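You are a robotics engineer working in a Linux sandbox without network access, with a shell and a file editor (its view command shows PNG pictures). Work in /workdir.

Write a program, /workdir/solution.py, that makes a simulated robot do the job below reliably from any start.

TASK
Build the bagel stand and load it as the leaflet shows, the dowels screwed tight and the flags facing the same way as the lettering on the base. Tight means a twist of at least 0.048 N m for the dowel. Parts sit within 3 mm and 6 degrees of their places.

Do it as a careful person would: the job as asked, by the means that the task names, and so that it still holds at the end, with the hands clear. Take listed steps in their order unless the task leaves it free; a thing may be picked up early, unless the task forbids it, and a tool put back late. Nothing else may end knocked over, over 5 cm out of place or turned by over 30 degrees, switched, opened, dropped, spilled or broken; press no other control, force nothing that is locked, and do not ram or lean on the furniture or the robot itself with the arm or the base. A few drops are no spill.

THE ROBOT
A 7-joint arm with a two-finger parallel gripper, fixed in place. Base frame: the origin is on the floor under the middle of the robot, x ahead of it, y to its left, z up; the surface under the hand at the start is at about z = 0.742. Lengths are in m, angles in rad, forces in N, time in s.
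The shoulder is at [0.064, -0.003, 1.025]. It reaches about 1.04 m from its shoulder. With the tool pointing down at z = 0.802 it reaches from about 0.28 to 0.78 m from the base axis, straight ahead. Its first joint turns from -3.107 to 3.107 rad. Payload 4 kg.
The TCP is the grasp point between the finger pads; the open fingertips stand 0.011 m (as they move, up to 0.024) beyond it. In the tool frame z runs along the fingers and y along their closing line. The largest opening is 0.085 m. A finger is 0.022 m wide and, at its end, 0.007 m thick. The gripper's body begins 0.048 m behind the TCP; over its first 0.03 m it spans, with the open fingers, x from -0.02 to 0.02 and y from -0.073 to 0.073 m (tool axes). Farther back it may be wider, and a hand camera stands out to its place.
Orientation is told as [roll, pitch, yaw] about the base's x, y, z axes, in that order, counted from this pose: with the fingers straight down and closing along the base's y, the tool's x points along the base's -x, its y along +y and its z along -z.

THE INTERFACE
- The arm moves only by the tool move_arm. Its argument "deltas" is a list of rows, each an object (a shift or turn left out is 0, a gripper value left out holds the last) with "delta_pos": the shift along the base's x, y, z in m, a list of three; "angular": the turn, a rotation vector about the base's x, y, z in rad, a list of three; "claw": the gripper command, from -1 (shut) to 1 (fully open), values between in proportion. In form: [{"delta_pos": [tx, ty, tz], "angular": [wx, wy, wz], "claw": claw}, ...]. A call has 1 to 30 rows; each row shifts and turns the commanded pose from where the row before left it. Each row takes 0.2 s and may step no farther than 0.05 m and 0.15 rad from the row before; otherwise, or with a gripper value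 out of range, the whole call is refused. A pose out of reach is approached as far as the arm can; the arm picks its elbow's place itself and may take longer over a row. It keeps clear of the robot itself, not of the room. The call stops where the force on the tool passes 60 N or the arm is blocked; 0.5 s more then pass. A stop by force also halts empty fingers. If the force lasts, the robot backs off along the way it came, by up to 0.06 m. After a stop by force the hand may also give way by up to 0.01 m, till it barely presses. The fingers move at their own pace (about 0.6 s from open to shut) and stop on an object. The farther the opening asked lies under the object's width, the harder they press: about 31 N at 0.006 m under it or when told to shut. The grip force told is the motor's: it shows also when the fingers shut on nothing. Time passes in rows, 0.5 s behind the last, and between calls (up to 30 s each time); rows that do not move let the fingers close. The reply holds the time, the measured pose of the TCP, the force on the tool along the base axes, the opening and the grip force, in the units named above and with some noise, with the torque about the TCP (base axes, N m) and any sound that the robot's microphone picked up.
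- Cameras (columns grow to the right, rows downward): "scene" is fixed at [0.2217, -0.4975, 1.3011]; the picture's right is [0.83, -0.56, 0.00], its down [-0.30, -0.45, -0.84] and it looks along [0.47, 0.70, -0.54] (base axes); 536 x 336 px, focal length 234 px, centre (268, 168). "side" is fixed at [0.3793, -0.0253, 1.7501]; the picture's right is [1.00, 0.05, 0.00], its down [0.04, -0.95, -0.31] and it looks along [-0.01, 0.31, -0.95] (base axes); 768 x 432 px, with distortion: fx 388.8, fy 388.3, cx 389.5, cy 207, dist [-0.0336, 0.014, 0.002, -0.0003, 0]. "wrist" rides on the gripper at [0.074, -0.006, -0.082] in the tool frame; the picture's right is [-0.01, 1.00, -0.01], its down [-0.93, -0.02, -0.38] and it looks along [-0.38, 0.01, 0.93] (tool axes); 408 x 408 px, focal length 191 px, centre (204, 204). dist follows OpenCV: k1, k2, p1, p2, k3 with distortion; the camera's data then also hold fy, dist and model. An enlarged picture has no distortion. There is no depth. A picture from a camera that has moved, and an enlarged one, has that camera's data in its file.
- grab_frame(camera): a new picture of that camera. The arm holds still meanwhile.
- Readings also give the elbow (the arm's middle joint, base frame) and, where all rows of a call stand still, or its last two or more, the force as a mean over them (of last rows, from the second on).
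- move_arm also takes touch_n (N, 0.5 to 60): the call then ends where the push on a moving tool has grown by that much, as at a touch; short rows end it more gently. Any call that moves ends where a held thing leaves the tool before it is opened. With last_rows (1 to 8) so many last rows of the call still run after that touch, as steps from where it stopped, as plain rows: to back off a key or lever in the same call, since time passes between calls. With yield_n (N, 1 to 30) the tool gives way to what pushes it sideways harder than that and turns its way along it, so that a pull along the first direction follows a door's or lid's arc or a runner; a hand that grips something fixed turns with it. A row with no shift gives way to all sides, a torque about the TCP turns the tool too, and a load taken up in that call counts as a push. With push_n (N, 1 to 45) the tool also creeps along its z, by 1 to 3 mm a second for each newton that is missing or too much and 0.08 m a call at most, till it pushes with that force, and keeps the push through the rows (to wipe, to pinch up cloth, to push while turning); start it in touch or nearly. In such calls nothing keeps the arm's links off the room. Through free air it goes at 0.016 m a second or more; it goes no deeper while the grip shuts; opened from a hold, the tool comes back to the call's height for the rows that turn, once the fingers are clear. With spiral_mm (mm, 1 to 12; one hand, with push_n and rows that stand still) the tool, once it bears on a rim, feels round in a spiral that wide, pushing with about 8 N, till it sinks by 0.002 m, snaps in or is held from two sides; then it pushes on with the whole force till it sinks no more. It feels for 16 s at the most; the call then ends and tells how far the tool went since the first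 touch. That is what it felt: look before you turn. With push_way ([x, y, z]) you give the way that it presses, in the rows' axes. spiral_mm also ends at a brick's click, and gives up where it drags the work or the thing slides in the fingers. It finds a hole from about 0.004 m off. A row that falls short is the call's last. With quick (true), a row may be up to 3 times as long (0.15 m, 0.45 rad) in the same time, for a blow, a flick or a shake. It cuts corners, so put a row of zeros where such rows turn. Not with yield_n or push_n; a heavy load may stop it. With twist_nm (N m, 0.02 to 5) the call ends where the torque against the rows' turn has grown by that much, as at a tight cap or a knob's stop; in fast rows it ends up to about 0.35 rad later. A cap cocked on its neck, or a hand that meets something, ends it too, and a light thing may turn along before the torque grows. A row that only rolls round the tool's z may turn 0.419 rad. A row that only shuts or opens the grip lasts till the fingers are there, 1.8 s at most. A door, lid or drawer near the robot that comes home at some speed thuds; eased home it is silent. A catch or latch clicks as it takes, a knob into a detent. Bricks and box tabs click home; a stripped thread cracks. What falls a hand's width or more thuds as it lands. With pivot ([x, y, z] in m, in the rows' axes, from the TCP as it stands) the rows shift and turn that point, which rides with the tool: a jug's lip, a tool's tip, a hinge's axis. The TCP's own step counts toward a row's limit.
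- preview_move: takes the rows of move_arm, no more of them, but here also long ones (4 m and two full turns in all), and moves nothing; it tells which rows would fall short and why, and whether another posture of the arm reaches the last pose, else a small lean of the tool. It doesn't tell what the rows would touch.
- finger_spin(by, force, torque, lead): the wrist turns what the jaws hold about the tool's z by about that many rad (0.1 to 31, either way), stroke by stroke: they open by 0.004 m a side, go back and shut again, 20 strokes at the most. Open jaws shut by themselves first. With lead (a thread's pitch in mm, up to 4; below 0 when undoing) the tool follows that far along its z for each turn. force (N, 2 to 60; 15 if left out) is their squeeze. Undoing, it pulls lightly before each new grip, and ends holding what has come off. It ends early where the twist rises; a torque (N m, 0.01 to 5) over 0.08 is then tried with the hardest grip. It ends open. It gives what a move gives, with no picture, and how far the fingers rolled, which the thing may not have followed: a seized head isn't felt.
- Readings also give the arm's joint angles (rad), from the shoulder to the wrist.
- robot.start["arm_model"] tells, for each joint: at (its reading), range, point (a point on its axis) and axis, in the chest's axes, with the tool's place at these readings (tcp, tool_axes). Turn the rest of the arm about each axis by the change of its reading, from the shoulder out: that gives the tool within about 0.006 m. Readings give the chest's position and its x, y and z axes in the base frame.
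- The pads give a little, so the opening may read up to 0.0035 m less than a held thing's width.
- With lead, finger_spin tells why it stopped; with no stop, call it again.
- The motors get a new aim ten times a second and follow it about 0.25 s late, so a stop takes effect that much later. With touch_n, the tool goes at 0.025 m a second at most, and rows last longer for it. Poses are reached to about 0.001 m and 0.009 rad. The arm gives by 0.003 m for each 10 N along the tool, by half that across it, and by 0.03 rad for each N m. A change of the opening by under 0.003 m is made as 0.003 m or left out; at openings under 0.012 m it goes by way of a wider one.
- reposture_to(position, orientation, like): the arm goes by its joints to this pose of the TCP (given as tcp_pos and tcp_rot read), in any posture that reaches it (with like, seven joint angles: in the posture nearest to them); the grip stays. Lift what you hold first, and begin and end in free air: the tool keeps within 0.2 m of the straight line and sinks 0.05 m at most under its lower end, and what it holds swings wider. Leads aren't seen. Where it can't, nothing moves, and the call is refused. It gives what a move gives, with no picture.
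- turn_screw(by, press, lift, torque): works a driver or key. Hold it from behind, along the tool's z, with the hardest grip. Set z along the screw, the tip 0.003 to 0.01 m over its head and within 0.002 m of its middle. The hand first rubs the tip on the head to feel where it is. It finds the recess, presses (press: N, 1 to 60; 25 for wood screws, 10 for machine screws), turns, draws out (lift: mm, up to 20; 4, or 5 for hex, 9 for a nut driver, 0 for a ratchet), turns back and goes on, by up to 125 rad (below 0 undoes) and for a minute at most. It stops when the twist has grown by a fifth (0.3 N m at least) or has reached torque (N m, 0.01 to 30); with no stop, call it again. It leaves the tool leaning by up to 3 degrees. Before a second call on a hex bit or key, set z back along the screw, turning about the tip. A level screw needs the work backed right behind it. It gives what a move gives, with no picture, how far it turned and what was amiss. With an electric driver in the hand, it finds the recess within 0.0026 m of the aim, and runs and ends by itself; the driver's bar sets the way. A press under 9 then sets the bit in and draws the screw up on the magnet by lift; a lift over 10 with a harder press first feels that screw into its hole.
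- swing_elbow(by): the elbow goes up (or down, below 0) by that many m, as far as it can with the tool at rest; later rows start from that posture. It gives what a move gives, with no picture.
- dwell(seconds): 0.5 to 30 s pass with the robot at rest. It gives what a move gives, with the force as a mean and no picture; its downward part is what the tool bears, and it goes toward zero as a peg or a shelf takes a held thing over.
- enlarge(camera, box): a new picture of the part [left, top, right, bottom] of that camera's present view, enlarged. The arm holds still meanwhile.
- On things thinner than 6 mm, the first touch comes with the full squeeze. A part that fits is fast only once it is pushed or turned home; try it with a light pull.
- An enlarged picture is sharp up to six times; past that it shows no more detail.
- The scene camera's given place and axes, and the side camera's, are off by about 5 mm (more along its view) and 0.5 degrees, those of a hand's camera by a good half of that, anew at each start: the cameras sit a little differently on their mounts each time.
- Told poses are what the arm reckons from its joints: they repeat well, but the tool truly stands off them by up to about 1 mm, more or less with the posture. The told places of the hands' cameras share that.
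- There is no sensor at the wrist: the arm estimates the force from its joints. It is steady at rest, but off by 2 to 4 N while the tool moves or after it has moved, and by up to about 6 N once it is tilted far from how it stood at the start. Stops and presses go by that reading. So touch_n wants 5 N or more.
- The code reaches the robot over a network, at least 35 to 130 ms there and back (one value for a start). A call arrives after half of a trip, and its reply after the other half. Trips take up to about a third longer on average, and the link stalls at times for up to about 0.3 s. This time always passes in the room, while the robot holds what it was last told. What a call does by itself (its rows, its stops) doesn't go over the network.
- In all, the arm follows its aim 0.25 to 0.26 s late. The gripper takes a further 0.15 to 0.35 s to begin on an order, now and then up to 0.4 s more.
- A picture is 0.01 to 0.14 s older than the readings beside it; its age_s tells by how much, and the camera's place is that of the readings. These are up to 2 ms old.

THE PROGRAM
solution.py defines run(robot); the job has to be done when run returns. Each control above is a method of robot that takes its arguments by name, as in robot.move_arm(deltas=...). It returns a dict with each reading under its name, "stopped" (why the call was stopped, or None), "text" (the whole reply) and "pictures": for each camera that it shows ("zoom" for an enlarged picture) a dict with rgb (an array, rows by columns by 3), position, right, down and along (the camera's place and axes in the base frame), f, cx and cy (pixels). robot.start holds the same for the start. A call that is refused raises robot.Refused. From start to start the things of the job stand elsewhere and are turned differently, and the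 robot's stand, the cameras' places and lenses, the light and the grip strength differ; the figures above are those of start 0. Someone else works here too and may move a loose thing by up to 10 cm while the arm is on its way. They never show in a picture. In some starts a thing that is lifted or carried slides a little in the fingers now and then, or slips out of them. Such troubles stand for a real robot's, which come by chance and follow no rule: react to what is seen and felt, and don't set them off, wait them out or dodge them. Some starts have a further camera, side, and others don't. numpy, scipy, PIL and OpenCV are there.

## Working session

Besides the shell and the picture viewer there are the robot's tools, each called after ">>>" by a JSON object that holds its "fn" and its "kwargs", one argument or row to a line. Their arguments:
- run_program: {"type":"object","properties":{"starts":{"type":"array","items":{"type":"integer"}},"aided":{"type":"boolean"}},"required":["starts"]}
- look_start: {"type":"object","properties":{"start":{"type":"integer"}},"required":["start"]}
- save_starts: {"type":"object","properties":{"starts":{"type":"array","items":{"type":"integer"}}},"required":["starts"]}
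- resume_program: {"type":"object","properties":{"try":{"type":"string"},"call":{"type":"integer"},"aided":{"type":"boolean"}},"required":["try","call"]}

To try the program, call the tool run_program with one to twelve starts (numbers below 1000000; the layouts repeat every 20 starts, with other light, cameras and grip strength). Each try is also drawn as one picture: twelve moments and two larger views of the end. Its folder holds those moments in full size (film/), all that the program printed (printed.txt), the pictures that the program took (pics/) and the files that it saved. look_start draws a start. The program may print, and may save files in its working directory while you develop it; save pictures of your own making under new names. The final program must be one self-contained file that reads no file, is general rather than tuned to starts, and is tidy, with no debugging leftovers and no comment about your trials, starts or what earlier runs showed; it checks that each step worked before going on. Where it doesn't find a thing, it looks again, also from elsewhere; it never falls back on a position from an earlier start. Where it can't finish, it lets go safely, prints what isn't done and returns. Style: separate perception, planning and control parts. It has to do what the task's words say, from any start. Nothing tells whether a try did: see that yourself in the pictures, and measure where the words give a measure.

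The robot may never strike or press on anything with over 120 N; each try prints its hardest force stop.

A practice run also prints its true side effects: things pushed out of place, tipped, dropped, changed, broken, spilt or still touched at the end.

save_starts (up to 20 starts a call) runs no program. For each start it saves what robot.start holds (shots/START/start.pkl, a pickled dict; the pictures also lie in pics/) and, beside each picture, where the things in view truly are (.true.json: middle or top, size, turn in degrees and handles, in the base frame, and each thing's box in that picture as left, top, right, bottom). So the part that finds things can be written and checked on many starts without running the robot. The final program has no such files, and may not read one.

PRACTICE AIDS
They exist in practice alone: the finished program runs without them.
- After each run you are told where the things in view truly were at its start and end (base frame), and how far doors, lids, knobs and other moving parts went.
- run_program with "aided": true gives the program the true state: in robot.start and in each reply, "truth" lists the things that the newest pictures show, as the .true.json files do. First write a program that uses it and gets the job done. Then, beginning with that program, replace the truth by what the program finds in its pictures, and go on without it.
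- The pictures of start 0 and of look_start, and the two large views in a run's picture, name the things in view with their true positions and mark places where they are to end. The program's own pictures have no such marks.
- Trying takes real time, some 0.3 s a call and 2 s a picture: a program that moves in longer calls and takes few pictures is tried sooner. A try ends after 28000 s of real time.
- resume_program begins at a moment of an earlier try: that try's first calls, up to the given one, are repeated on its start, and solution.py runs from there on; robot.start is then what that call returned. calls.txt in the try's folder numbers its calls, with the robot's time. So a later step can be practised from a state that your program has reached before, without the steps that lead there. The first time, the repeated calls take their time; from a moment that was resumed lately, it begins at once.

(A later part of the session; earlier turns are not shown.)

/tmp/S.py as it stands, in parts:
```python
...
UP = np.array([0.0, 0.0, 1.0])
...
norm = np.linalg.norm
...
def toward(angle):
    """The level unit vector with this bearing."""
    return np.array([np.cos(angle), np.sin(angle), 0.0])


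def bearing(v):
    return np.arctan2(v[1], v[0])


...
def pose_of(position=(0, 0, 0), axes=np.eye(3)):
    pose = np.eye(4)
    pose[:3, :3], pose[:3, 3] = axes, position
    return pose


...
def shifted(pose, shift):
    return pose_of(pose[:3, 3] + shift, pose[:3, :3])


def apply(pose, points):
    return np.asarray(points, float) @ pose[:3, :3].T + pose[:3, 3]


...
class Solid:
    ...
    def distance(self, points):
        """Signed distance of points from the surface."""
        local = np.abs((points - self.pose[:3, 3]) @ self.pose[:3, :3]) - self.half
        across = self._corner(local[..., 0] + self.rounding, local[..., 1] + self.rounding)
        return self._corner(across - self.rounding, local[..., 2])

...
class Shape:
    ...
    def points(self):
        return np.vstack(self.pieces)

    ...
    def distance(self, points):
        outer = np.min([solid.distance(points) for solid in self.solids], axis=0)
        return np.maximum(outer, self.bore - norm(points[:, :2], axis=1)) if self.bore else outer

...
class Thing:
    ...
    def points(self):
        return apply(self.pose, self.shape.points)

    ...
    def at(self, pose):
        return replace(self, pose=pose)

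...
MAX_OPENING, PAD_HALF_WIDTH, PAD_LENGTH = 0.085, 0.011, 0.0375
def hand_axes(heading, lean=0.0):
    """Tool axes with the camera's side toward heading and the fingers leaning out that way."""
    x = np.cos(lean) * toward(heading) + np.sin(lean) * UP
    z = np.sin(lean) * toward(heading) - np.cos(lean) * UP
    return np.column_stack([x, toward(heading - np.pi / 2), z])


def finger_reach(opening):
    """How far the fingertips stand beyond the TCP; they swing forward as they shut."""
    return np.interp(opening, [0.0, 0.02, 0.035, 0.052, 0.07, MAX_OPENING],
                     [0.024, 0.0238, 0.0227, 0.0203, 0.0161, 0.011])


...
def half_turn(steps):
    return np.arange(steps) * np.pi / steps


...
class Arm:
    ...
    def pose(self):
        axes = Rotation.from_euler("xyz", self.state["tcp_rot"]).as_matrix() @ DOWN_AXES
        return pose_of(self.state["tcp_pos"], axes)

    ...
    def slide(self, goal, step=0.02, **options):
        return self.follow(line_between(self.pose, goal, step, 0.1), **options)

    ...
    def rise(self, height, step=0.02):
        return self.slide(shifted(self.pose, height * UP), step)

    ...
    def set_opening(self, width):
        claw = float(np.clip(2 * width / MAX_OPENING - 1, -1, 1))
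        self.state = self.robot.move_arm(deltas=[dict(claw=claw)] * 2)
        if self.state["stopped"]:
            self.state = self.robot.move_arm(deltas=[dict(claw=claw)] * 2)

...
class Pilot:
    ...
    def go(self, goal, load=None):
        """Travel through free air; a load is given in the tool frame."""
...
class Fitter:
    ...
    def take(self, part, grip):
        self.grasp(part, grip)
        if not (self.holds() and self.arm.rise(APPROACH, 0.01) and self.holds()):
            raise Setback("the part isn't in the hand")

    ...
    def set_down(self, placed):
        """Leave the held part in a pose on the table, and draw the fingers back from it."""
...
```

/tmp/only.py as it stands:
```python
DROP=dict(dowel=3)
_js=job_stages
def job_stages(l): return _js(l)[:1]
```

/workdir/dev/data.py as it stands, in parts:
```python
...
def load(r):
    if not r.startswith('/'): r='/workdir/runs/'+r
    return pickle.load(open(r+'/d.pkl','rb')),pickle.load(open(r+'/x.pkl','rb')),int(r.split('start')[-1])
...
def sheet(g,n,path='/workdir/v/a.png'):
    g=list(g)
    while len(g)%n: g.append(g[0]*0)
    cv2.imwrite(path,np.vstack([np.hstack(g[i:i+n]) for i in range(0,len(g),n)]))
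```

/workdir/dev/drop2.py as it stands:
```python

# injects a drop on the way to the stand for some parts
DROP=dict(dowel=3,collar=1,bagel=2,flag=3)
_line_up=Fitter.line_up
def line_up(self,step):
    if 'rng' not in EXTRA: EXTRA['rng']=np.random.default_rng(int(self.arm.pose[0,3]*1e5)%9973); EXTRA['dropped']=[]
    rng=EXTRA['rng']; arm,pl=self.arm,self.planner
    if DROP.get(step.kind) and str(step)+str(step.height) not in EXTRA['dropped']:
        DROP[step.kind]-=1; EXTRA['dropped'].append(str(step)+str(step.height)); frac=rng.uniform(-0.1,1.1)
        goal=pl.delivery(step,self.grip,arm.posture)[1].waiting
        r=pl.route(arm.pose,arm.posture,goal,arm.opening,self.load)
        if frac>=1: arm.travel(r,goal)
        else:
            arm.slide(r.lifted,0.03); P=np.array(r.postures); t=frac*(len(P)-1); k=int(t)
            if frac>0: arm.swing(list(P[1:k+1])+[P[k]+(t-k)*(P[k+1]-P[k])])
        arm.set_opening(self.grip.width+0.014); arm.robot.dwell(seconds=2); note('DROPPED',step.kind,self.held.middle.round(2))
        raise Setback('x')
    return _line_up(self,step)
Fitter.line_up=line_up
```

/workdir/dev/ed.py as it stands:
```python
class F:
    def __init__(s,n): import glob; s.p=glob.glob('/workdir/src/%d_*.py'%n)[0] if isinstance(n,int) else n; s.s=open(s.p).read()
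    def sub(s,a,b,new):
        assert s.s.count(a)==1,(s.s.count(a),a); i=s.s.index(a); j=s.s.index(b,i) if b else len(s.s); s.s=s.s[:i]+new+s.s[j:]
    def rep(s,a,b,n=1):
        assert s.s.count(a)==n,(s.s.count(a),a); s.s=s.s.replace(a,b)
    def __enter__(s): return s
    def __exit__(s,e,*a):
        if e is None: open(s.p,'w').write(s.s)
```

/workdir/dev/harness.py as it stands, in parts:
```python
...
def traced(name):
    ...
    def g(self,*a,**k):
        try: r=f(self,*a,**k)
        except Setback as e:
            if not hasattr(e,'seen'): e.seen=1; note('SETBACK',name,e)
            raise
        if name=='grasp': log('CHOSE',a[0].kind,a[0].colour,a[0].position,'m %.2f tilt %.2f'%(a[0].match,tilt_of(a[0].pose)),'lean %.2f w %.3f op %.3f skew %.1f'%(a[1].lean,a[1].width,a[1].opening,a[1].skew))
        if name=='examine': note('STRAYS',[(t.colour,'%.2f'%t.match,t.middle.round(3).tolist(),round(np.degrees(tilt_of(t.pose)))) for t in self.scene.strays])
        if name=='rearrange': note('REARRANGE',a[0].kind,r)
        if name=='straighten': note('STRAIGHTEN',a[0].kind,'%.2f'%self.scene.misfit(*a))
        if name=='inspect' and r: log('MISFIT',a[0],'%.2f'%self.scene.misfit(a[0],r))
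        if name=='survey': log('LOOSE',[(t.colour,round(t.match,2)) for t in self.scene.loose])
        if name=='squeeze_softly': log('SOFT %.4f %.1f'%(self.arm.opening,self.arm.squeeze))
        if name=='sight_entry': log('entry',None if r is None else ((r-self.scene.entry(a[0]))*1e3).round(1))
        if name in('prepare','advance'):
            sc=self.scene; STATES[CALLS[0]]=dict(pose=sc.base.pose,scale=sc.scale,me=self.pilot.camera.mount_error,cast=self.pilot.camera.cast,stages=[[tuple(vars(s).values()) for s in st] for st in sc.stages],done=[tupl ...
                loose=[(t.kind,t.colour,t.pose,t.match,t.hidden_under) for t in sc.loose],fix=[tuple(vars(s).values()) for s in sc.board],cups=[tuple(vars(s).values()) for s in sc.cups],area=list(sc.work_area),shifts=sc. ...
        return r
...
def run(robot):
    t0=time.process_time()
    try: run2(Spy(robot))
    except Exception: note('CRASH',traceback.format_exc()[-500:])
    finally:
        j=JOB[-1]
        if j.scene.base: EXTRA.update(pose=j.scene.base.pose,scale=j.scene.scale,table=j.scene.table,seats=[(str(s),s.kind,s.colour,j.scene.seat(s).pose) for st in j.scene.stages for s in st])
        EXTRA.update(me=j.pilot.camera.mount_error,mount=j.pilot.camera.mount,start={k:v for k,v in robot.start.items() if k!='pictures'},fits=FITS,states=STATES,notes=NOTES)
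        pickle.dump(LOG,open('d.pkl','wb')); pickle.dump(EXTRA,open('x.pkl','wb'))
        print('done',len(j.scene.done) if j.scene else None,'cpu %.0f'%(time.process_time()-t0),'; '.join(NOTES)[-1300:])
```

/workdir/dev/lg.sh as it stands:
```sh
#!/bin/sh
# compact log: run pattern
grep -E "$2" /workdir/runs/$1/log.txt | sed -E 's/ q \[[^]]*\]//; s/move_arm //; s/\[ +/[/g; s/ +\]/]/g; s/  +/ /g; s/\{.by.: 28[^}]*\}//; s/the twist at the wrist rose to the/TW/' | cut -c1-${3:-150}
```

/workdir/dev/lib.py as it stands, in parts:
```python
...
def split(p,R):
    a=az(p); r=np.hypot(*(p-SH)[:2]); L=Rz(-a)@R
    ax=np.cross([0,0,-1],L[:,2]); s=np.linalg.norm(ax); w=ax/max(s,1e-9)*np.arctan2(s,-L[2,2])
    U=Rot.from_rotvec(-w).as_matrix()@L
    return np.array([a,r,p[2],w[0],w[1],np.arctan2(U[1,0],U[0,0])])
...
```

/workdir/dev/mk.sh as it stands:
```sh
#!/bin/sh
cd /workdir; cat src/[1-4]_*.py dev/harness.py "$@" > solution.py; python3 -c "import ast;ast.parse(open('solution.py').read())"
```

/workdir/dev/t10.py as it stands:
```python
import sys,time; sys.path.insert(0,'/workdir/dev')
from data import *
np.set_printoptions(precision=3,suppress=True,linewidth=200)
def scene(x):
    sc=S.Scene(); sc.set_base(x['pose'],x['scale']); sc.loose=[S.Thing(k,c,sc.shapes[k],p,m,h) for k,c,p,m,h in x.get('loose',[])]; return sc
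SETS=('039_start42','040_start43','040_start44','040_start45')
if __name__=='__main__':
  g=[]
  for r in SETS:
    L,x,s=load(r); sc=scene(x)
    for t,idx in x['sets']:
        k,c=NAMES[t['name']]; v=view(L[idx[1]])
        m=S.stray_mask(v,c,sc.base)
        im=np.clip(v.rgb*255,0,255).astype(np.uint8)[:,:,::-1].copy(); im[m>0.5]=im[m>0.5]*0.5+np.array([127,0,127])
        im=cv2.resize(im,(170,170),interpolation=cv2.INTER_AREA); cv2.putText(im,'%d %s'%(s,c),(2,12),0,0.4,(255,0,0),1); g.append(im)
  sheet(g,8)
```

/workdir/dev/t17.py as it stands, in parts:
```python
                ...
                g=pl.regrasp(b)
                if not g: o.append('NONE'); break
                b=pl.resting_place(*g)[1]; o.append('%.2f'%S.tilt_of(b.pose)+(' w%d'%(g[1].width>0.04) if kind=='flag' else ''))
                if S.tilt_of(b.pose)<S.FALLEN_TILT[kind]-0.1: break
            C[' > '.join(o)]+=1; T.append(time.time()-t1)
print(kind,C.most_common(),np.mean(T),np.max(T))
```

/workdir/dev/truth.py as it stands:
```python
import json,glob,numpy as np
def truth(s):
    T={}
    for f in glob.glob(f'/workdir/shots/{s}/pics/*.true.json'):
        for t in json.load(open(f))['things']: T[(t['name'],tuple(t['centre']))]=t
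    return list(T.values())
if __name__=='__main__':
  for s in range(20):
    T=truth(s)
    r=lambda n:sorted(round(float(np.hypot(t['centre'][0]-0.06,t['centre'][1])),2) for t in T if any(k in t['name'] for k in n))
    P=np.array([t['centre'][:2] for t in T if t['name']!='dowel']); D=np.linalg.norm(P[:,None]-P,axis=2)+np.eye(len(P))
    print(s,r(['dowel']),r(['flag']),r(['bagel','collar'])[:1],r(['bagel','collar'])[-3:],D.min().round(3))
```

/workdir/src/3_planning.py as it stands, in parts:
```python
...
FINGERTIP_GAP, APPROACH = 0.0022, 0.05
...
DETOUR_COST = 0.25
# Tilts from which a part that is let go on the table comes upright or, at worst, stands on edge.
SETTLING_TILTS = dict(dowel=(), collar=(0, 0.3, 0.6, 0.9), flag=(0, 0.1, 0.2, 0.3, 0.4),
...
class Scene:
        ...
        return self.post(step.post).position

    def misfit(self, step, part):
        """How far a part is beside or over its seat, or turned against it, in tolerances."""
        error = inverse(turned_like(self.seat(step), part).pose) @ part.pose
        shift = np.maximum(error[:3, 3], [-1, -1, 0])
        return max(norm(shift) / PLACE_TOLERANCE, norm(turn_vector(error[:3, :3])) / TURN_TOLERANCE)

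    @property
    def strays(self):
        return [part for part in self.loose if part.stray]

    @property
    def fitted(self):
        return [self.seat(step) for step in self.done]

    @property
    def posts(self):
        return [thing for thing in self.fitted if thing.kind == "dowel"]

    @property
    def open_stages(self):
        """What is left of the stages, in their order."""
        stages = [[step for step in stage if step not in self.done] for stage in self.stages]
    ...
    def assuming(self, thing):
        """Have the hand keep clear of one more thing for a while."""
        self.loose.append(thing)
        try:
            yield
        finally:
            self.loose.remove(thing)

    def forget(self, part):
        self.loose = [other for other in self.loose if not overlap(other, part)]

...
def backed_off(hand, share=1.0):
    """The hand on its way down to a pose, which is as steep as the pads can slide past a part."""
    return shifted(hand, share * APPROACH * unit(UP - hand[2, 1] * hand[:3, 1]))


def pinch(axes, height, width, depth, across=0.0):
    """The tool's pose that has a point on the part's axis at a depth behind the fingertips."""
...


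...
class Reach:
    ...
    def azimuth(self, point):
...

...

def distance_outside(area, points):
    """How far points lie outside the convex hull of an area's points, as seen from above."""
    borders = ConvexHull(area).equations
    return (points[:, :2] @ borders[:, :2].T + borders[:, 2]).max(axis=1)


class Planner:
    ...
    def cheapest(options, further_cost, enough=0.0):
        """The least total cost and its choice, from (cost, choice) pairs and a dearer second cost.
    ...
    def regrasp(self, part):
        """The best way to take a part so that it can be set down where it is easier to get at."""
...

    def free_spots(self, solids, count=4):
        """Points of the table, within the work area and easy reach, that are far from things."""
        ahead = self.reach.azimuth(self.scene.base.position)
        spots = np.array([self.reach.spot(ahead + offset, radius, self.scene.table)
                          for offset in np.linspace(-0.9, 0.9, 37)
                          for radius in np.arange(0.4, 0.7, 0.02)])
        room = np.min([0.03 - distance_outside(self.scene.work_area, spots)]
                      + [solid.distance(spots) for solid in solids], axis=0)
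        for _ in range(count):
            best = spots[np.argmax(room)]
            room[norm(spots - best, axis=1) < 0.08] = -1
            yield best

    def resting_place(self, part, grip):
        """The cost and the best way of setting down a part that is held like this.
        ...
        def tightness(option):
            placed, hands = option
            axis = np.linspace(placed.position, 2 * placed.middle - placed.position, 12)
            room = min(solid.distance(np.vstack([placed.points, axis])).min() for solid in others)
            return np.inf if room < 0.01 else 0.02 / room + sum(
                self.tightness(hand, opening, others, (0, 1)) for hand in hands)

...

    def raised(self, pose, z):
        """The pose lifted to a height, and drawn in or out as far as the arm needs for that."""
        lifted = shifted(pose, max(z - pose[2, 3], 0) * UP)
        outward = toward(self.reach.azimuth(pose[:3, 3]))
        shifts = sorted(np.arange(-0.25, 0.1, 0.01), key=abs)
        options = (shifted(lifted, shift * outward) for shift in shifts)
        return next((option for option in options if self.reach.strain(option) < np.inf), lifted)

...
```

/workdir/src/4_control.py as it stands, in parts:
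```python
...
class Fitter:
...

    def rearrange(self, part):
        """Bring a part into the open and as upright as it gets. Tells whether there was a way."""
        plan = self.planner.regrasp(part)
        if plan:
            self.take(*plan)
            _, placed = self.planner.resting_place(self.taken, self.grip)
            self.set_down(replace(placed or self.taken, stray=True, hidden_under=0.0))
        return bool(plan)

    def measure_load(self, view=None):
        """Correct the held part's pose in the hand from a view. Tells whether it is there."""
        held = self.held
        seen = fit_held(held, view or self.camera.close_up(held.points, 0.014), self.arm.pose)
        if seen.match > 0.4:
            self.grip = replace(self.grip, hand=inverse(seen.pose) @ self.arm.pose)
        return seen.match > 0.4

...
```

```bash
cd /workdir/dev && cat > /tmp/e5.py <<'EOF'
import sys; sys.path.insert(0,'/workdir/dev')
from ed import F
with F(1) as f:
    f.rep('''    @property
    def pieces(self):''','''    @property
    def spine(self):
        """Points along its axis, from its foot to its top."""
        heights = self.shape.bottom + np.linspace(0, self.shape.height, 13)
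        return apply(self.pose, np.outer(heights, UP))

    @property
    def pieces(self):''')
with F(3) as f:
    f.rep('''            axis = np.linspace(placed.position, 2 * placed.middle - placed.position, 12)
            room = min(solid.distance(np.vstack([placed.points, axis])).min() for solid in others)
''','''            room = room_round(np.vstack([placed.points, placed.spine]), others).min()
''')
    f.rep('''        room = np.min([0.03 - distance_outside(self.scene.work_area, spots)]
                      + [solid.distance(spots) for solid in solids], axis=0)
''','''        room = np.minimum(room_round(spots, solids),
                          0.03 - distance_outside(self.scene.work_area, spots))
''')
    f.rep('count=4):','count=5):')
    f.rep('''def distance_outside(''','''def room_round(points, solids):
    return np.min([solid.distance(points) for solid in solids], axis=0)


def distance_outside(''')
    f.rep('''    def raised(self''','''    def drag(self, part):
        """The shut hand's pose on top of a wedged part, and the shift that draws it into the open.

        A dowel is drawn lengthwise, as it would roll from under the fingers.
        """
        solids, options = self.scene.solids(but=part), []
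        body, radius = np.vstack([part.points, part.spine]), part.shape.solids[0].half[0]
        spots = part.spine[dict(dowel=[3, 7, 11], flag=[1, 3, 5]).get(part.kind, [6])]
        ways = bearing(part.pose[:3, 2]) + 2 * half_turn(2 if part.kind == "dowel" else 16)
        for way, length in itertools.product(ways, (0.03, 0.06, 0.1)):
            shift = length * toward(way)
            rooms = room_round(np.linspace(body, body + shift, 10), solids[1:]).min(axis=1)
            gain = np.diff([np.minimum(room_round(spine, solids[1:]), radius + 0.04).mean()
                            for spine in (part.spine, part.spine + shift)])[0]
            if rooms.min() < min(rooms[0], 0) - 0.003 or gain < 0.002:
                continue
            for spot, roll in itertools.product(spots, np.linspace(-2.4, 2.4, 13)):
                top = spot[2] + min(radius, part.points[:, 2].max() - spot[2])
                hand = pose_of([*spot[:2], top + finger_reach(0)],
                               hand_axes(self.reach.azimuth(spot) + roll))
                strain = max(self.reach.strain(hand), self.reach.strain(shifted(hand, shift)))
                options.append((strain + 10 * length - 200 * gain, (hand, shift)))

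        def tightness(option):
            hand, shift = option
            return max(self.tightness(shifted(hand, share * shift), 0, solids, (0, 1))
                       for share in (0, 0.5, 1))

        return self.cheapest(options, tightness, enough=1)[1]

    def raised(self''')
with F(4) as f:
    f.sub('    def rearrange(self','    def measure_load','''    def drag(self, part, hand, shift):
        """Bear lightly on a part with the shut fingers, and slide it over the table."""
        arm = self.arm
        arm.set_opening(0)
        self.pilot.go(backed_off(hand))
        if not arm.slide(shifted(hand, -0.006 * UP), 0.002, touch_n=6):
            arm.slide(shifted(arm.pose, shift), 0.004, push_n=7)
        arm.rise(APPROACH)
        self.scene.forget(part)
        self.scene.loose.append(replace(part, pose=shifted(part.pose, 0.8 * shift), stray=True))

    def rearrange(self, part):
        """Bring a part into the open and as upright as it gets. Tells whether there was a way."""
        if plan := self.planner.regrasp(part):
            self.take(*plan)
            _, placed = self.planner.resting_place(self.taken, self.grip)
            self.set_down(replace(placed, stray=True, hidden_under=0.0) if placed else self.taken)
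        elif part.kind != "bagel" and part.stray and (plan := self.planner.drag(part)):
            self.drag(part, *plan)
        return bool(plan)

''')
with F('/workdir/dev/t17.py') as f:
    f.rep("""                if not g: o.append('NONE'); break
""","""                if not g:
                    g=pl.drag(b) if kind!='bagel' else None
                    if not g: o.append('NONE'); print(r,n,'rad %.2f'%np.linalg.norm((b.middle-pl.reach.shoulder)[:2]),'base',(S.room_round(P,sc.base.solids).min()*1e3).round(),'board',(S.room_round(P,sc.board).min()*1e3).round(),'all',(S.room_round(b.spine,sc.solids(but=b)[1:])*1e3).round()); break
                    b=b.at(S.shifted(b.pose,g[1])); o.append('drag'); continue
                sc.loose=loose
""")
EOF
python3 /tmp/e5.py; export OMP_NUM_THREADS=1 OPENBLAS_NUM_THREADS=1
(timeout 500 python3 t17.py flag 8) & timeout 550 python3 t17.py dowel 3; wait
```

```text
041_start46 0 rad 0.65 base 31.0 board 118.0 all [29. 31. 37. 37. 32. 31. 35. 42. 36. 30. 26. 25. 24.]
041_start46 1 rad 0.63 base 14.0 board 153.0 all [36. 42. 42. 40. 37. 35. 33. 31. 28. 26. 24. 22. 20.]
041_start46 1 rad 0.63 base 8.0 board 145.0 all [30. 34. 37. 41. 41. 37. 34. 30. 27. 23. 20. 16. 13.]
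041_start48 0 rad 0.75 base 120.0 board 80.0 all [34. 44. 53. 49. 47. 46. 46. 41. 38. 37. 38. 35. 31.]
dowel [('1.57 > direct', 18), ('direct', 11), ('NONE', 4), ('drag > direct', 3)] 4.009150723616282 12.737719058990479
041_start47 16 rad 0.74 base 143.0 board 0.0 all [14. 15. 16. 17. 18. 19. 20. 21. 22. 24. 26. 27. 29.]
041_start48 14 rad 0.76 base 186.0 board 15.0 all [58. 57. 55. 53. 51. 50. 48. 46. 44. 43. 41. 40. 38.]
041_start48 14 rad 0.79 base 222.0 board 18.0 all [54. 52. 50. 48. 47. 46. 46. 45. 44. 44. 43. 43. 43.]
041_start49 14 rad 0.80 base 223.0 board 23.0 all [33. 35. 37. 40. 42. 45. 48. 51. 55. 58. 62. 65. 69.]
041_start49 14 rad 0.77 base 197.0 board 137.0 all [ 86.  90.  93.  97. 101. 105. 109. 112. 116. 120. 124. 127. 131.]
041_start49 14 rad 0.89 base 313.0 board 136.0 all [145. 148. 151. 154. 156. 159. 162. 165. 167. 170. 173. 176. 176.]
041_start49 15 rad 0.78 base 220.0 board 165.0 all [104. 100.  97.  94.  91.  88.  85.  82.  79.  76.  73.  70.  67.]
041_start49 15 rad 0.89 base 311.0 board 161.0 all [176. 176. 176. 176. 176. 177. 177. 177. 178. 175. 171. 168. 164.]
041_start49 15 rad 0.84 base 268.0 board 43.0 all [49. 53. 56. 59. 63. 66. 69. 73. 76. 79. 83. 86. 90.]
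041_start49 16 rad 0.86 base 286.0 board 37.0 all [42. 45. 49. 53. 56. 60. 64. 67. 71. 75. 79. 82. 86.]
041_start49 16 rad 0.90 base 333.0 board 215.0 all [221. 225. 228. 232. 235. 239. 242. 246. 250. 253. 257. 260. 264.]
041_start49 16 rad 0.86 base 288.0 board 158.0 all [163. 167. 171. 174. 178. 182. 185. 189. 193. 196. 200. 204. 208.]
flag [('1.92 w0 > 0.10 w1', 38), ('1.92 w0 > 0.20 w1', 17), ('NONE', 12), ('0.20 w1', 10), ('0.10 w1', 7), ('1.92 w1 > 0.10 w1', 5), ('drag > 1.92 w0 > 0.10 w1', 4), ('0.30 w1', 1), ('drag > 0.20 w1', 1), ('1.92 w1 > 0.20 w1', 1)] 1.9238113810618718 4.046886682510376
```

```bash
cd /workdir/dev && cat > /tmp/e6.py <<'EOF'
import sys; sys.path.insert(0,'/workdir/dev')
from ed import F
with F(3) as f:
    f.sub('    def drag(self','        def tightness(option):\n            hand, shift','''    def drag(self, part):
        """The shut hand's pose on top of a part, and a shift that draws it nearer or into the open.

        A dowel is drawn lengthwise, as it would roll from under the fingers.
        """
        solids, options = self.scene.solids(but=part), []
        body, radius = np.vstack([part.points, part.spine]), part.shape.solids[0].half[0]
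        spots = part.spine[dict(dowel=[3, 7, 11], flag=[1, 3, 5]).get(part.kind, [6])]
        spots[:, 2] = np.minimum(spots[:, 2] + radius, body[:, 2].max())
        ways = bearing(part.pose[:3, 2]) + 2 * half_turn(2 if part.kind == "dowel" else 16)

        def openness(spine):
            return np.mean(np.minimum(room_round(spine, solids[1:]), radius + 0.04)
                           - 0.5 * np.maximum(norm((spine - self.reach.shoulder)[:, :2], axis=1), 0.68))

        for way, length in itertools.product(ways, (0.03, 0.06, 0.1)):
            shift = length * toward(way)
            rooms = room_round(np.linspace(body, body + shift, 10), solids[1:]).min(axis=1)
            gain = openness(part.spine + shift) - openness(part.spine)
            if rooms.min() < min(rooms[0], 0) - 0.003 or gain < 0.002:
                continue
            for spot, (roll, lean) in itertools.product(spots, DRAGGING_STANCES):
                axes = hand_axes(self.reach.azimuth(spot) + roll, lean)
                hand = shifted(pinch(axes, 0, 0, 0, -PAD_HALF_WIDTH * np.sign(lean)), spot)
                strain = max(self.reach.strain(hand), self.reach.strain(shifted(hand, shift)))
                options.append((strain + 4 * lean + 10 * length - 200 * gain, (hand, shift)))

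''')
    f.rep('''# Tilts from which''','''# The hand's roll and lean.
DRAGGING_STANCES = *((0.4 * k, 0) for k in range(-6, 7)), (0, 0.4), (0, 0.8)
# Tilts from which''')
    f.rep('count=5):','count=10):')
    f.rep('< 0.08] = -1','< 0.06] = -1')
    f.rep('if room < 0.01 else','if room < 0.005 else')
EOF
python3 /tmp/e6.py; export OMP_NUM_THREADS=1 OPENBLAS_NUM_THREADS=1
(timeout 500 python3 t17.py flag 8) & timeout 550 python3 t17.py dowel 3; wait
```

```text
041_start48 0 rad 0.75 base 120.0 board 80.0 all [34. 44. 53. 49. 47. 46. 46. 41. 38. 37. 38. 35. 31.]
dowel [('1.57 > direct', 24), ('direct', 11), ('NONE', 1)] 6.246942189004686 20.95393204689026
flag [('1.92 w0 > 0.10 w1', 37), ('1.92 w0 > 0.20 w1', 17), ('0.20 w1', 9), ('0.10 w1', 8), ('1.92 w1 > 0.10 w1', 5), ('drag > 1.92 w0 > 0.10 w1', 5), ('drag > 1.92 w0 > 0.20 w1', 4), ('drag > 0.20 w1', 3), ('drag > drag > 0.20 w1', 2), ('drag > drag > 1.92 w0 > 0.20 w1', 2), ('0.30 w1', 1), ('drag > 0.10 w1', 1), ('1.92 w1 > 0.20 w1', 1), ('1.92 w0 > 0.30 w1', 1)] 3.6123919561505318 6.417775392532349
```

```bash
cd /workdir && python3 - <<'EOF'
import sys; sys.path.insert(0,'/workdir/dev')
from ed import F
with F(4) as f:
    f.rep('0.004, push_n=7)','0.004, push_n=7, push_way=[0, 0, -1])')
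    f.rep('''        self.scene.loose.append(loose)
        self.pilot.go(shifted(hand, APPROACH * UP))
        self.scene.loose.remove(loose)
''','''        with self.scene.assuming(loose):
            self.pilot.go(shifted(hand, APPROACH * UP))
''')
EOF
cp /tmp/only.py dev/only_dowels.py; dev/mk.sh dev/drop2.py dev/only_dowels.py
```

```text
(no output)
```

>>> {"fn": "run_program", "kwargs": {
  "starts": [50,51],
  "aided": true
}}

```text
start 50: the program ran to its end; ended at 1115 s after 547 calls; force stops 0; side effects: none; picture: runs/042_start50/film.png
truly, at the start (base frame, m): collar middle [0.35, 0.357, 0.741], turned 41.0 degrees; plain mini bagel middle [0.575, 0.141, 0.745], turned -59.0 degrees; plain mini bagel middle [0.482, 0.098, 0.745], turned 19.0 degrees; plain mini bagel middle [0.297, 0.458, 0.745], turned 111.0 degrees; plain flag middle [0.818, 0.279, 0.76], turned -20.0 degrees; collar middle [0.353, 0.245, 0.741], turned -130.0 degrees; cocoa mini bagel middle [0.204, 0.459, 0.745], turned -102.0 degrees; cocoa mini bagel middle [0.369, 0.532, 0.745], turned 28.0 degrees; green tea flag middle [0.734, 0.226, 0.76], turned -58.0 degrees; collar middle [0.426, 0.174, 0.741], turned -144.0 degrees; green tea mini bagel middle [0.535, -0.022, 0.745], turned 50.0 degrees; green tea mini bagel middle [0.239, 0.554, 0.745], turned 27.0 degrees; green tea mini bagel middle [0.661, 0.079, 0.745], turned 14.0 degrees; cocoa flag middle [0.523, 0.481, 0.76], turned 19.0 degrees; dowel middle [0.411, 0.668, 0.815], turned -129.0 degrees; dowel middle [0.458, 0.636, 0.815], turned -129.0 degrees
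truly, at the end (base frame, m): collar middle [0.35, 0.357, 0.741], turned 41.0 degrees; plain mini bagel middle [0.575, 0.141, 0.745], turned -59.0 degrees; plain mini bagel middle [0.482, 0.098, 0.745], turned 19.0 degrees; plain mini bagel middle [0.297, 0.458, 0.745], turned 111.0 degrees; plain flag middle [0.818, 0.279, 0.76], turned -20.0 degrees; collar middle [0.353, 0.245, 0.741], turned -130.0 degrees; cocoa mini bagel middle [0.204, 0.459, 0.745], turned -102.0 degrees; cocoa mini bagel middle [0.369, 0.532, 0.745], turned 28.0 degrees; green tea flag middle [0.734, 0.226, 0.76], turned -58.0 degrees; collar middle [0.426, 0.174, 0.741], turned -144.0 degrees; green tea mini bagel middle [0.535, -0.022, 0.745], turned 50.0 degrees; green tea mini bagel middle [0.239, 0.554, 0.745], turned 27.0 degrees; green tea mini bagel middle [0.661, 0.079, 0.745], turned 14.0 degrees; cocoa flag middle [0.523, 0.481, 0.76], turned 19.0 degrees; dowel middle [0.539, 0.406, 0.764], turned 117.0 degrees; dowel middle [0.433, 0.426, 0.827], turned 86.0 degrees
Stopped because the stand isn't where it was. Not done: beech dowel on the middle, beech dowel on the right.
done 1 cpu 110 '1.00', [0.432, 0.38, 0.771], 90), ('beech', '1.00', [0.54, 0.406, 0.764], 110)]; [299] SETBACK line_up the stand isn't where it was; [338] STRAYS [('beech', '1.00', [0.54, 0.406, 0.764], 110), ('beech', '1.00', [0.432, 0.379, 0.771], 90)]; [348] STRAYS [('beech', '1.00', [0.432, 0.38, 0.771], 90), ('beech', '1.00', [0.54, 0.406, 0.764], 110)]; [354] STRAYS [('beech', '1.00', [0.432, 0.38, 0.771], 90), ('beech', '1.00', [0.54, 0.406, 0.764], 110)]; [375] SETBACK line_up the stand isn't where it was; [414] STRAYS [('beech', '1.00', [0.54, 0.406, 0.764], 110), ('beech', '1.00', [0.432, 0.379, 0.771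], 90)]; [424] STRAYS [('beech', '1.00', [0.432, 0.381, 0.771], 90), ('beech', '1.00', [0.54, 0.406, 0.764], 110)]; [430] STRAYS [('beech', '1.00', [0.432, 0.381, 0.771], 90), ('beech', '1.00', [0.54, 0.406, 0.764], 110)]; [452] SETBACK line_up the stand isn't where it was; [493] STRAYS [('beech', '1.00', [0.54, 0.406, 0.764], 110), ('beech', '1.00', [0.432, 0.38, 0.771], 90)]; [502] STRAYS [('beech', '1.00', [0.433, 0.382, 0.771], 90), ('beech', '1.00', [0.54, 0.406, 0.764], 110)]; [509] STRAYS [('beech', '1.00', [0.432, 0.382, 0.771], 90), ('beech', '1.00', [0.54, 0.406, 0.764], 110)]; [531] SETBACK line_up the stand isn't where it was; [531] SETBACK persist the stand isn't where it was

start 51: the program ran to its end; ended at 1245 s after 456 calls; force stops 0; side effects: none; picture: runs/042_start51/film.png
truly, at the start (base frame, m): collar middle [0.446, 0.195, 0.746], turned -9.0 degrees; plain mini bagel middle [0.106, 0.465, 0.749], turned 117.0 degrees; plain mini bagel middle [0.192, 0.536, 0.749], turned 108.0 degrees; plain mini bagel middle [0.582, 0.248, 0.749], turned 129.0 degrees; plain flag middle [0.493, 0.423, 0.763], turned -142.0 degrees; collar middle [0.298, 0.269, 0.746], turned -137.0 degrees; cocoa mini bagel middle [0.152, 0.388, 0.749], turned 175.0 degrees; cocoa mini bagel middle [0.462, 0.503, 0.749], turned 80.0 degrees; green tea flag middle [0.788, 0.441, 0.763], turned 18.0 degrees; collar middle [0.547, 0.145, 0.746], turned -107.0 degrees; green tea mini bagel middle [0.377, 0.239, 0.749], turned 91.0 degrees; green tea mini bagel middle [-0.007, 0.494, 0.749], turned 46.0 degrees; green tea mini bagel middle [0.349, 0.557, 0.749], turned 34.0 degrees; cocoa flag middle [0.406, 0.139, 0.763], turned -21.0 degrees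; dowel middle [0.209, 0.691, 0.813], turned -147.0 degrees; dowel middle [0.237, 0.647, 0.813], turned -147.0 degrees
truly, at the end (base frame, m): collar middle [0.446, 0.195, 0.746], turned -9.0 degrees; plain mini bagel middle [0.106, 0.465, 0.749], turned 117.0 degrees; plain mini bagel middle [0.192, 0.536, 0.749], turned 108.0 degrees; plain mini bagel middle [0.582, 0.248, 0.749], turned 129.0 degrees; plain flag middle [0.493, 0.423, 0.763], turned -142.0 degrees; collar middle [0.299, 0.266, 0.746], turned -137.0 degrees; cocoa mini bagel middle [0.152, 0.388, 0.749], turned 175.0 degrees; cocoa mini bagel middle [0.462, 0.503, 0.749], turned 80.0 degrees; green tea flag middle [0.788, 0.441, 0.763], turned 18.0 degrees; collar middle [0.547, 0.145, 0.746], turned -107.0 degrees; green tea mini bagel middle [0.377, 0.239, 0.749], turned 91.0 degrees; green tea mini bagel middle [-0.007, 0.494, 0.749], turned 46.0 degrees; green tea mini bagel middle [0.349, 0.557, 0.749], turned 34.0 degrees; cocoa flag middle [0.406, 0.139, 0.763], turned -21.0 degrees; dowel middle [0.467, 0.312, 0.824], turned -145.0 degrees; dowel middle [0.333, 0.415, 0.824], turned 171.0 degrees
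The stand is built and loaded.
done 3 cpu 113 33, 0.747], 92)]; [133] STRAYS [('red', '0.85', [0.405, 0.139, 0.763], 0), ('beech', '0.83', [0.234, 0.534, 0.747], 92)]; [147] REARRANGE dowel True; [154] STRAYS [('red', '0.85', [0.405, 0.139, 0.763], 0), ('beech', '0.75', [0.649, 0.297, 0.741], 90)]; [154] REARRANGE dowel False; [204] STRAYS [('red', '0.85', [0.405, 0.139, 0.763], 0), ('beech', '0.82', [0.649, 0.299, 0.744], 90)]; [216] DROPPED dowel [0.4  0.39 0.88]; [216] SETBACK put x; [243] STRAYS [('red', '0.82', [0.405, 0.139, 0.763], 0)]; [255] STRAYS [('red', '0.82', [0.405, 0.139, 0.763], 0), ('beech', '0.74', [0.331, 0.298, 0.744], 90)]; [261] STRAYS [('red', '0.82', [0.405, 0.139, 0.763], 0), ('beech', '0.58', [0.329, 0.299, 0.747], 90)]; [276] REARRANGE dowel True; [288] STRAYS [('beech', '0.82', [0.666, 0.307, 0.744], 90), ('red', '0.82', [0.405, 0.139, 0.763], 0)]; [346] DROPPED dowel [0.46 0.29 0.85]; [346] SETBACK put x; [373] STRAYS [('red', '0.84', [0.406, 0.138, 0.763], 0)]; [387] STRAYS [('red', '0.84', [0.406, 0.138, 0.763], 0), ('beech', '0.84', [0.505, 0.37, 0.764], 108)]; [393] STRAYS [('beech', '0.85', [0.505, 0.371, 0.763], 108), ('red', '0.84', [0.406, 0.138, 0.763], 0)]; [407] REARRANGE dowel True; [416] STRAYS [('red', '0.84', [0.406, 0.138, 0.763], 0), ('beech', '0.66', [0.665, 0.308, 0.744], 90)]
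```

```bash
cd /workdir && sed -i "s/\[-1300:\]/[-500:]/; s/if name=='examine': note(/if name=='examine': log(/" dev/harness.py; dev/lg.sh 042_start50 'NOTE|CHOSE|entry|MISFIT' 175 | head -36; echo; dev/lg.sh 042_start51 'CHOSE|entry|MISFIT|fit (grasp|measure|tighten)|thread_on [0-9]+ .*touch|finger_spin' 160 | head -70
```

```text
[52] CHOSE dowel beech [0.4909 0.5984 0.8914] m 1.00 tilt 0.06 lean 0.25 w 0.012 op 0.032 skew 0.0
[57] NOTE DROPPED dowel [0.46 0.46 0.86]
[57] NOTE SETBACK put x
[92] CHOSE dowel beech [0.4611 0.6326 0.8913] m 1.00 tilt 0.06 lean 0.25 w 0.012 op 0.032 skew 0.0
[95] entry [-0.2 0.1 0.]
[119] MISFIT beech dowel on the left 0.07
[134] CHOSE dowel beech [0.4091 0.6636 0.8911] m 1.00 tilt 0.06 lean 0.25 w 0.012 op 0.032 skew 0.0
[140] NOTE DROPPED dowel [0.47 0.35 0.86]
[140] NOTE SETBACK put x
[173] NOTE STRAYS [('beech', '1.00', [0.54, 0.406, 0.764], 110)]
[179] NOTE STRAYS [('beech', '1.00', [0.54, 0.406, 0.764], 110)]
[191] NOTE STRAYS [('beech', '1.00', [0.433, 0.378, 0.771], 90), ('beech', '1.00', [0.54, 0.406, 0.764], 110)]
[199] NOTE STRAYS [('beech', '1.00', [0.54, 0.406, 0.764], 110), ('beech', '0.99', [0.432, 0.378, 0.771], 90)]
[208] CHOSE dowel beech [0.4075 0.3068 0.7707] m 0.99 tilt 1.57 lean 0.80 w 0.012 op 0.032 skew 0.0
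[214] entry None
[219] entry None
[221] entry None
[221] NOTE SETBACK line_up the stand isn't where it was
[262] NOTE STRAYS [('beech', '1.00', [0.54, 0.406, 0.764], 110), ('beech', '1.00', [0.433, 0.377, 0.771], 90)]
[272] NOTE STRAYS [('beech', '1.00', [0.432, 0.38, 0.771], 90), ('beech', '1.00', [0.54, 0.406, 0.764], 110)]
[278] NOTE STRAYS [('beech', '1.00', [0.432, 0.38, 0.771], 90), ('beech', '1.00', [0.54, 0.406, 0.764], 110)]
[287] CHOSE dowel beech [0.4078 0.308 0.7707] m 1.00 tilt 1.57 lean 0.80 w 0.012 op 0.032 skew 0.0
[293] entry None
[297] entry None
[299] entry None
[299] NOTE SETBACK line_up the stand isn't where it was
[338] NOTE STRAYS [('beech', '1.00', [0.54, 0.406, 0.764], 110), ('beech', '1.00', [0.432, 0.379, 0.771], 90)]
[348] NOTE STRAYS [('beech', '1.00', [0.432, 0.38, 0.771], 90), ('beech', '1.00', [0.54, 0.406, 0.764], 110)]
[354] NOTE STRAYS [('beech', '1.00', [0.432, 0.38, 0.771], 90), ('beech', '1.00', [0.54, 0.406, 0.764], 110)]
[363] CHOSE dowel beech [0.4069 0.3082 0.7707] m 1.00 tilt 1.57 lean 0.80 w 0.012 op 0.032 skew 0.0
[369] entry None
[373] entry None
[375] entry None
[375] NOTE SETBACK line_up the stand isn't where it was
[414] NOTE STRAYS [('beech', '1.00', [0.54, 0.406, 0.764], 110), ('beech', '1.00', [0.432, 0.379, 0.771], 90)]
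[424] NOTE STRAYS [('beech', '1.00', [0.432, 0.381, 0.771], 90), ('beech', '1.00', [0.54, 0.406, 0.764], 110)]

[51] fit grasp dowel beech m 1.00 d [0.5 -0.2 -0.2] rot [-0. -0. -1.7] [0.2614 0.6037 0.8824]
[54] CHOSE dowel beech [0.2609 0.604 0.8826] m 0.98 tilt 0.05 lean 0.25 w 0.011 op 0.032 skew 0.0
[137] fit grasp dowel beech m 0.74 d [0.1 0.7 0.] rot [0. 0. 0.] [0.2041 0.4724 0.7445]
[140] CHOSE dowel beech [0.2039 0.4717 0.7445] m 0.83 tilt 1.61 lean -1.17 w 0.011 op 0.025 skew 0.0
[165] fit grasp dowel beech m 1.00 d [0.5 0.1 -0.1] rot [-0. -0. -0.1] [0.2364 0.6423 0.8815]
[168] CHOSE dowel beech [0.2359 0.6422 0.8817] m 1.00 tilt 0.05 lean 0.25 w 0.011 op 0.032 skew 0.0
[173] fit measure_load dowel beech m 0.86 d [0.9 0.7 1.2] rot [-0.1 0.1 -0.] [0.316 0.4025 0.9199]
[173] entry [0.4 0.6 0.]
[175] fit measure_load dowel beech m 0.85 d [-0. 0.5 0.8] rot [-0.1 0.1 0.] [0.3328 0.4156 0.9123]
[177] thread_on 12 {'touch_n': 6} t342 [0.3306 0.4136 0.8879] F [-1.7 2.1 2.7] op 0.0111 18.4N 
[186] fit tighten dowel beech m 1.00 d [-0.2 0. -0.5] rot [0.6 -0.2 -0.] [0.3326 0.4149 0.8964]
[188] finger_spin tighten 0  t418 [0.333 0.415 0.8855] F [1.8 3.5 1.] op 0.0180 0.0N 16.057
[189] finger_spin tighten 0  t471 [0.3331 0.4139 0.8852] F [0.2 1.9 0.7] op 0.0177 0.1N TW torque asked for 8.762
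[190] finger_spin tighten 0  t482 [0.3328 0.4141 0.8852] F [0.4 2.2 -0.6] op 0.0168 0.0N TW torque asked for 0.035
[196] MISFIT beech dowel on the left 0.50
[208] fit grasp dowel beech m 0.75 d [-1. 0.1 -0.2] rot [-0. 0. -0.3] [0.6557 0.23 0.7435]
[211] CHOSE dowel beech [0.6567 0.23 0.7438] m 0.82 tilt 1.57 lean -0.82 w 0.011 op 0.025 skew 0.0
[265] fit grasp dowel beech m 0.71 d [1.6 -0.7 -0.2] rot [0. -0. 0.1] [0.262 0.2933 0.7476]
[268] CHOSE dowel beech [0.2604 0.294 0.7478] m 0.58 tilt 1.56 lean 1.17 w 0.011 op 0.025 skew 0.0
[292] fit grasp dowel beech m 0.75 d [-0.5 0.4 -0.3] rot [-0. -0. -0.] [0.6695 0.239 0.7435]
[295] CHOSE dowel beech [0.67 0.2386 0.7438] m 0.82 tilt 1.57 lean -0.82 w 0.011 op 0.025 skew 0.0
[300] fit measure_load dowel beech m 0.93 d [-1.3 1.6 -1.] rot [0.4 0.1 0.] [0.3951 0.3865 0.9179]
[300] entry [-0.4 -1. 0.]
[302] fit measure_load dowel beech m 0.94 d [-0.1 0.4 0.2] rot [-0.2 -0. -0.] [0.3995 0.3628 0.9114]
[305] thread_on 11 {'touch_n': 6} t727 [0.4026 0.3407 0.8594] F [-0.2 3.6 -1.2] op 0.0111 19.4N 
[314] fit tighten dowel beech m 1.00 d [-0.4 -0.7 -0.4] rot [1. -0.8 0.] [0.3994 0.3628 0.8965]
[316] finger_spin tighten 0  t804 [0.4 0.363 0.8869] F [0.8 0.1 0.2] op 0.0168 0.1N 16.057
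[317] finger_spin tighten 0  t857 [0.3998 0.3632 0.8869] F [0.4 2.5 0.6] op 0.0180 0.1N TW torque asked for 8.762
[318] finger_spin tighten 0  t868 [0.4001 0.3631 0.8871] F [0.4 1.8 0.3] op 0.0177 0.0N TW torque asked for 0.035
[325] MISFIT beech dowel on the middle 0.38
[337] fit grasp dowel beech m 1.00 d [0.5 0.3 -0.2] rot [0. 0. 2.1] [0.2061 0.6909 0.8823]
[340] CHOSE dowel beech [0.2057 0.6906 0.8824] m 1.00 tilt 0.06 lean 0.25 w 0.011 op 0.032 skew 0.0
[397] fit grasp dowel beech m 1.00 d [0.2 0.7 -0.1] rot [-0. 0. 0.2] [0.5401 0.427 0.7417]
[400] CHOSE dowel beech [0.5399 0.4263 0.7418] m 0.85 tilt 1.89 lean 1.57 w 0.011 op 0.025 skew 0.0
[420] fit grasp dowel beech m 0.76 d [-0.7 -0.4 -0.3] rot [0. -0. 0.] [0.6679 0.2388 0.7435]
[423] CHOSE dowel beech [0.6686 0.2393 0.7438] m 0.66 tilt 1.57 lean -0.82 w 0.011 op 0.025 skew 0.0
[427] fit measure_load dowel beech m 0.94 d [0.1 -0.2 0.1] rot [0.2 0. -0.] [0.4638 0.3352 0.9188]
[427] entry [-0.2 -1.1 0.]
[429] fit measure_load dowel beech m 0.93 d [-0.1 0.3 -0.8] rot [0. 0. -0.] [0.4668 0.3116 0.9107]
[432] thread_on 12 {'touch_n': 6} t1091 [0.4694 0.29 0.8605] F [-1.1 2.5 0.3] op 0.0111 19.4N 
[441] fit tighten dowel beech m 1.00 d [-0.2 -1. -0.9] rot [0.8 -1. -0.] [0.4665 0.3112 0.8959]
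[443] finger_spin tighten 0  t1167 [0.467 0.3115 0.8868] F [0.7 2.9 0.4] op 0.0177 0.0N 16.057
[444] finger_spin tighten 0  t1219 [0.4668 0.3116 0.8871] F [-0.3 0.8 -0.4] op 0.0177 0.2N TW torque asked for 8.762
[445] finger_spin tighten 0  t1230 [0.467 0.3125 0.887] F [0.1 1.9 0.4] op 0.0177 0.1N TW torque asked for 0.035
[451] MISFIT beech dowel on the right 0.41
```

```bash
cd /workdir && dev/lg.sh 042_start50 'LOOSE' 500 | sed "s/np.float64//g; s/[()']//g" | head -3; cat > dev/pics.py <<'EOF'
# usage: pics.py COLS SIZE RUN:call,call-call ...
import sys; sys.path.insert(0,'/workdir/dev')
from data import *
g=[]
for a in sys.argv[3:]:
    r,cs=a.split(':'); L,x,s=load(r); C=set()
    for c in cs.split(','): q=c.split('-'); C|=set(range(int(q[0]),int(q[-1])+1))
    for l in L:
        if l['call'] in C:
            im=cv2.resize(l['rgb'][:,:,::-1],(int(sys.argv[2]),)*2,interpolation=cv2.INTER_AREA); cv2.putText(im,'%d %s'%(l['call'],l['tag']),(2,12),0,0.42,(255,0,0),1); g.append(im)
sheet(g,int(sys.argv[1]))
EOF
python3 dev/pics.py 4 300 042_start50:214,219,221,293 042_start51:300,150-154
```

```text
[34] LOOSE [beech, 1.0, brown, 1.0, brown, 1.0, lime, 0.99, red, 0.99, green, 0.98, lime, 0.97, lime, 0.97, yellow, 0.96, beech, 0.95, beech, 0.92, golden, 0.88, golden, 0.8, white, 0.79, white, 0.78, golden, 0.78, white, 0.72]
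[73] LOOSE [beech, 1.0, brown, 1.0, brown, 1.0, lime, 1.0, red, 0.99, green, 0.98, lime, 0.97, lime, 0.97, yellow, 0.97, beech, 0.92, golden, 0.86, golden, 0.82, golden, 0.82, white, 0.81, white, 0.8, white, 0.7, beech, 0.56]
[157] LOOSE [brown, 1.0, brown, 1.0, lime, 0.99, red, 0.99, green, 0.98, yellow, 0.96, lime, 0.95, lime, 0.95, golden, 0.9, white, 0.81, golden, 0.8, white, 0.79, golden, 0.77, white, 0.72]
```

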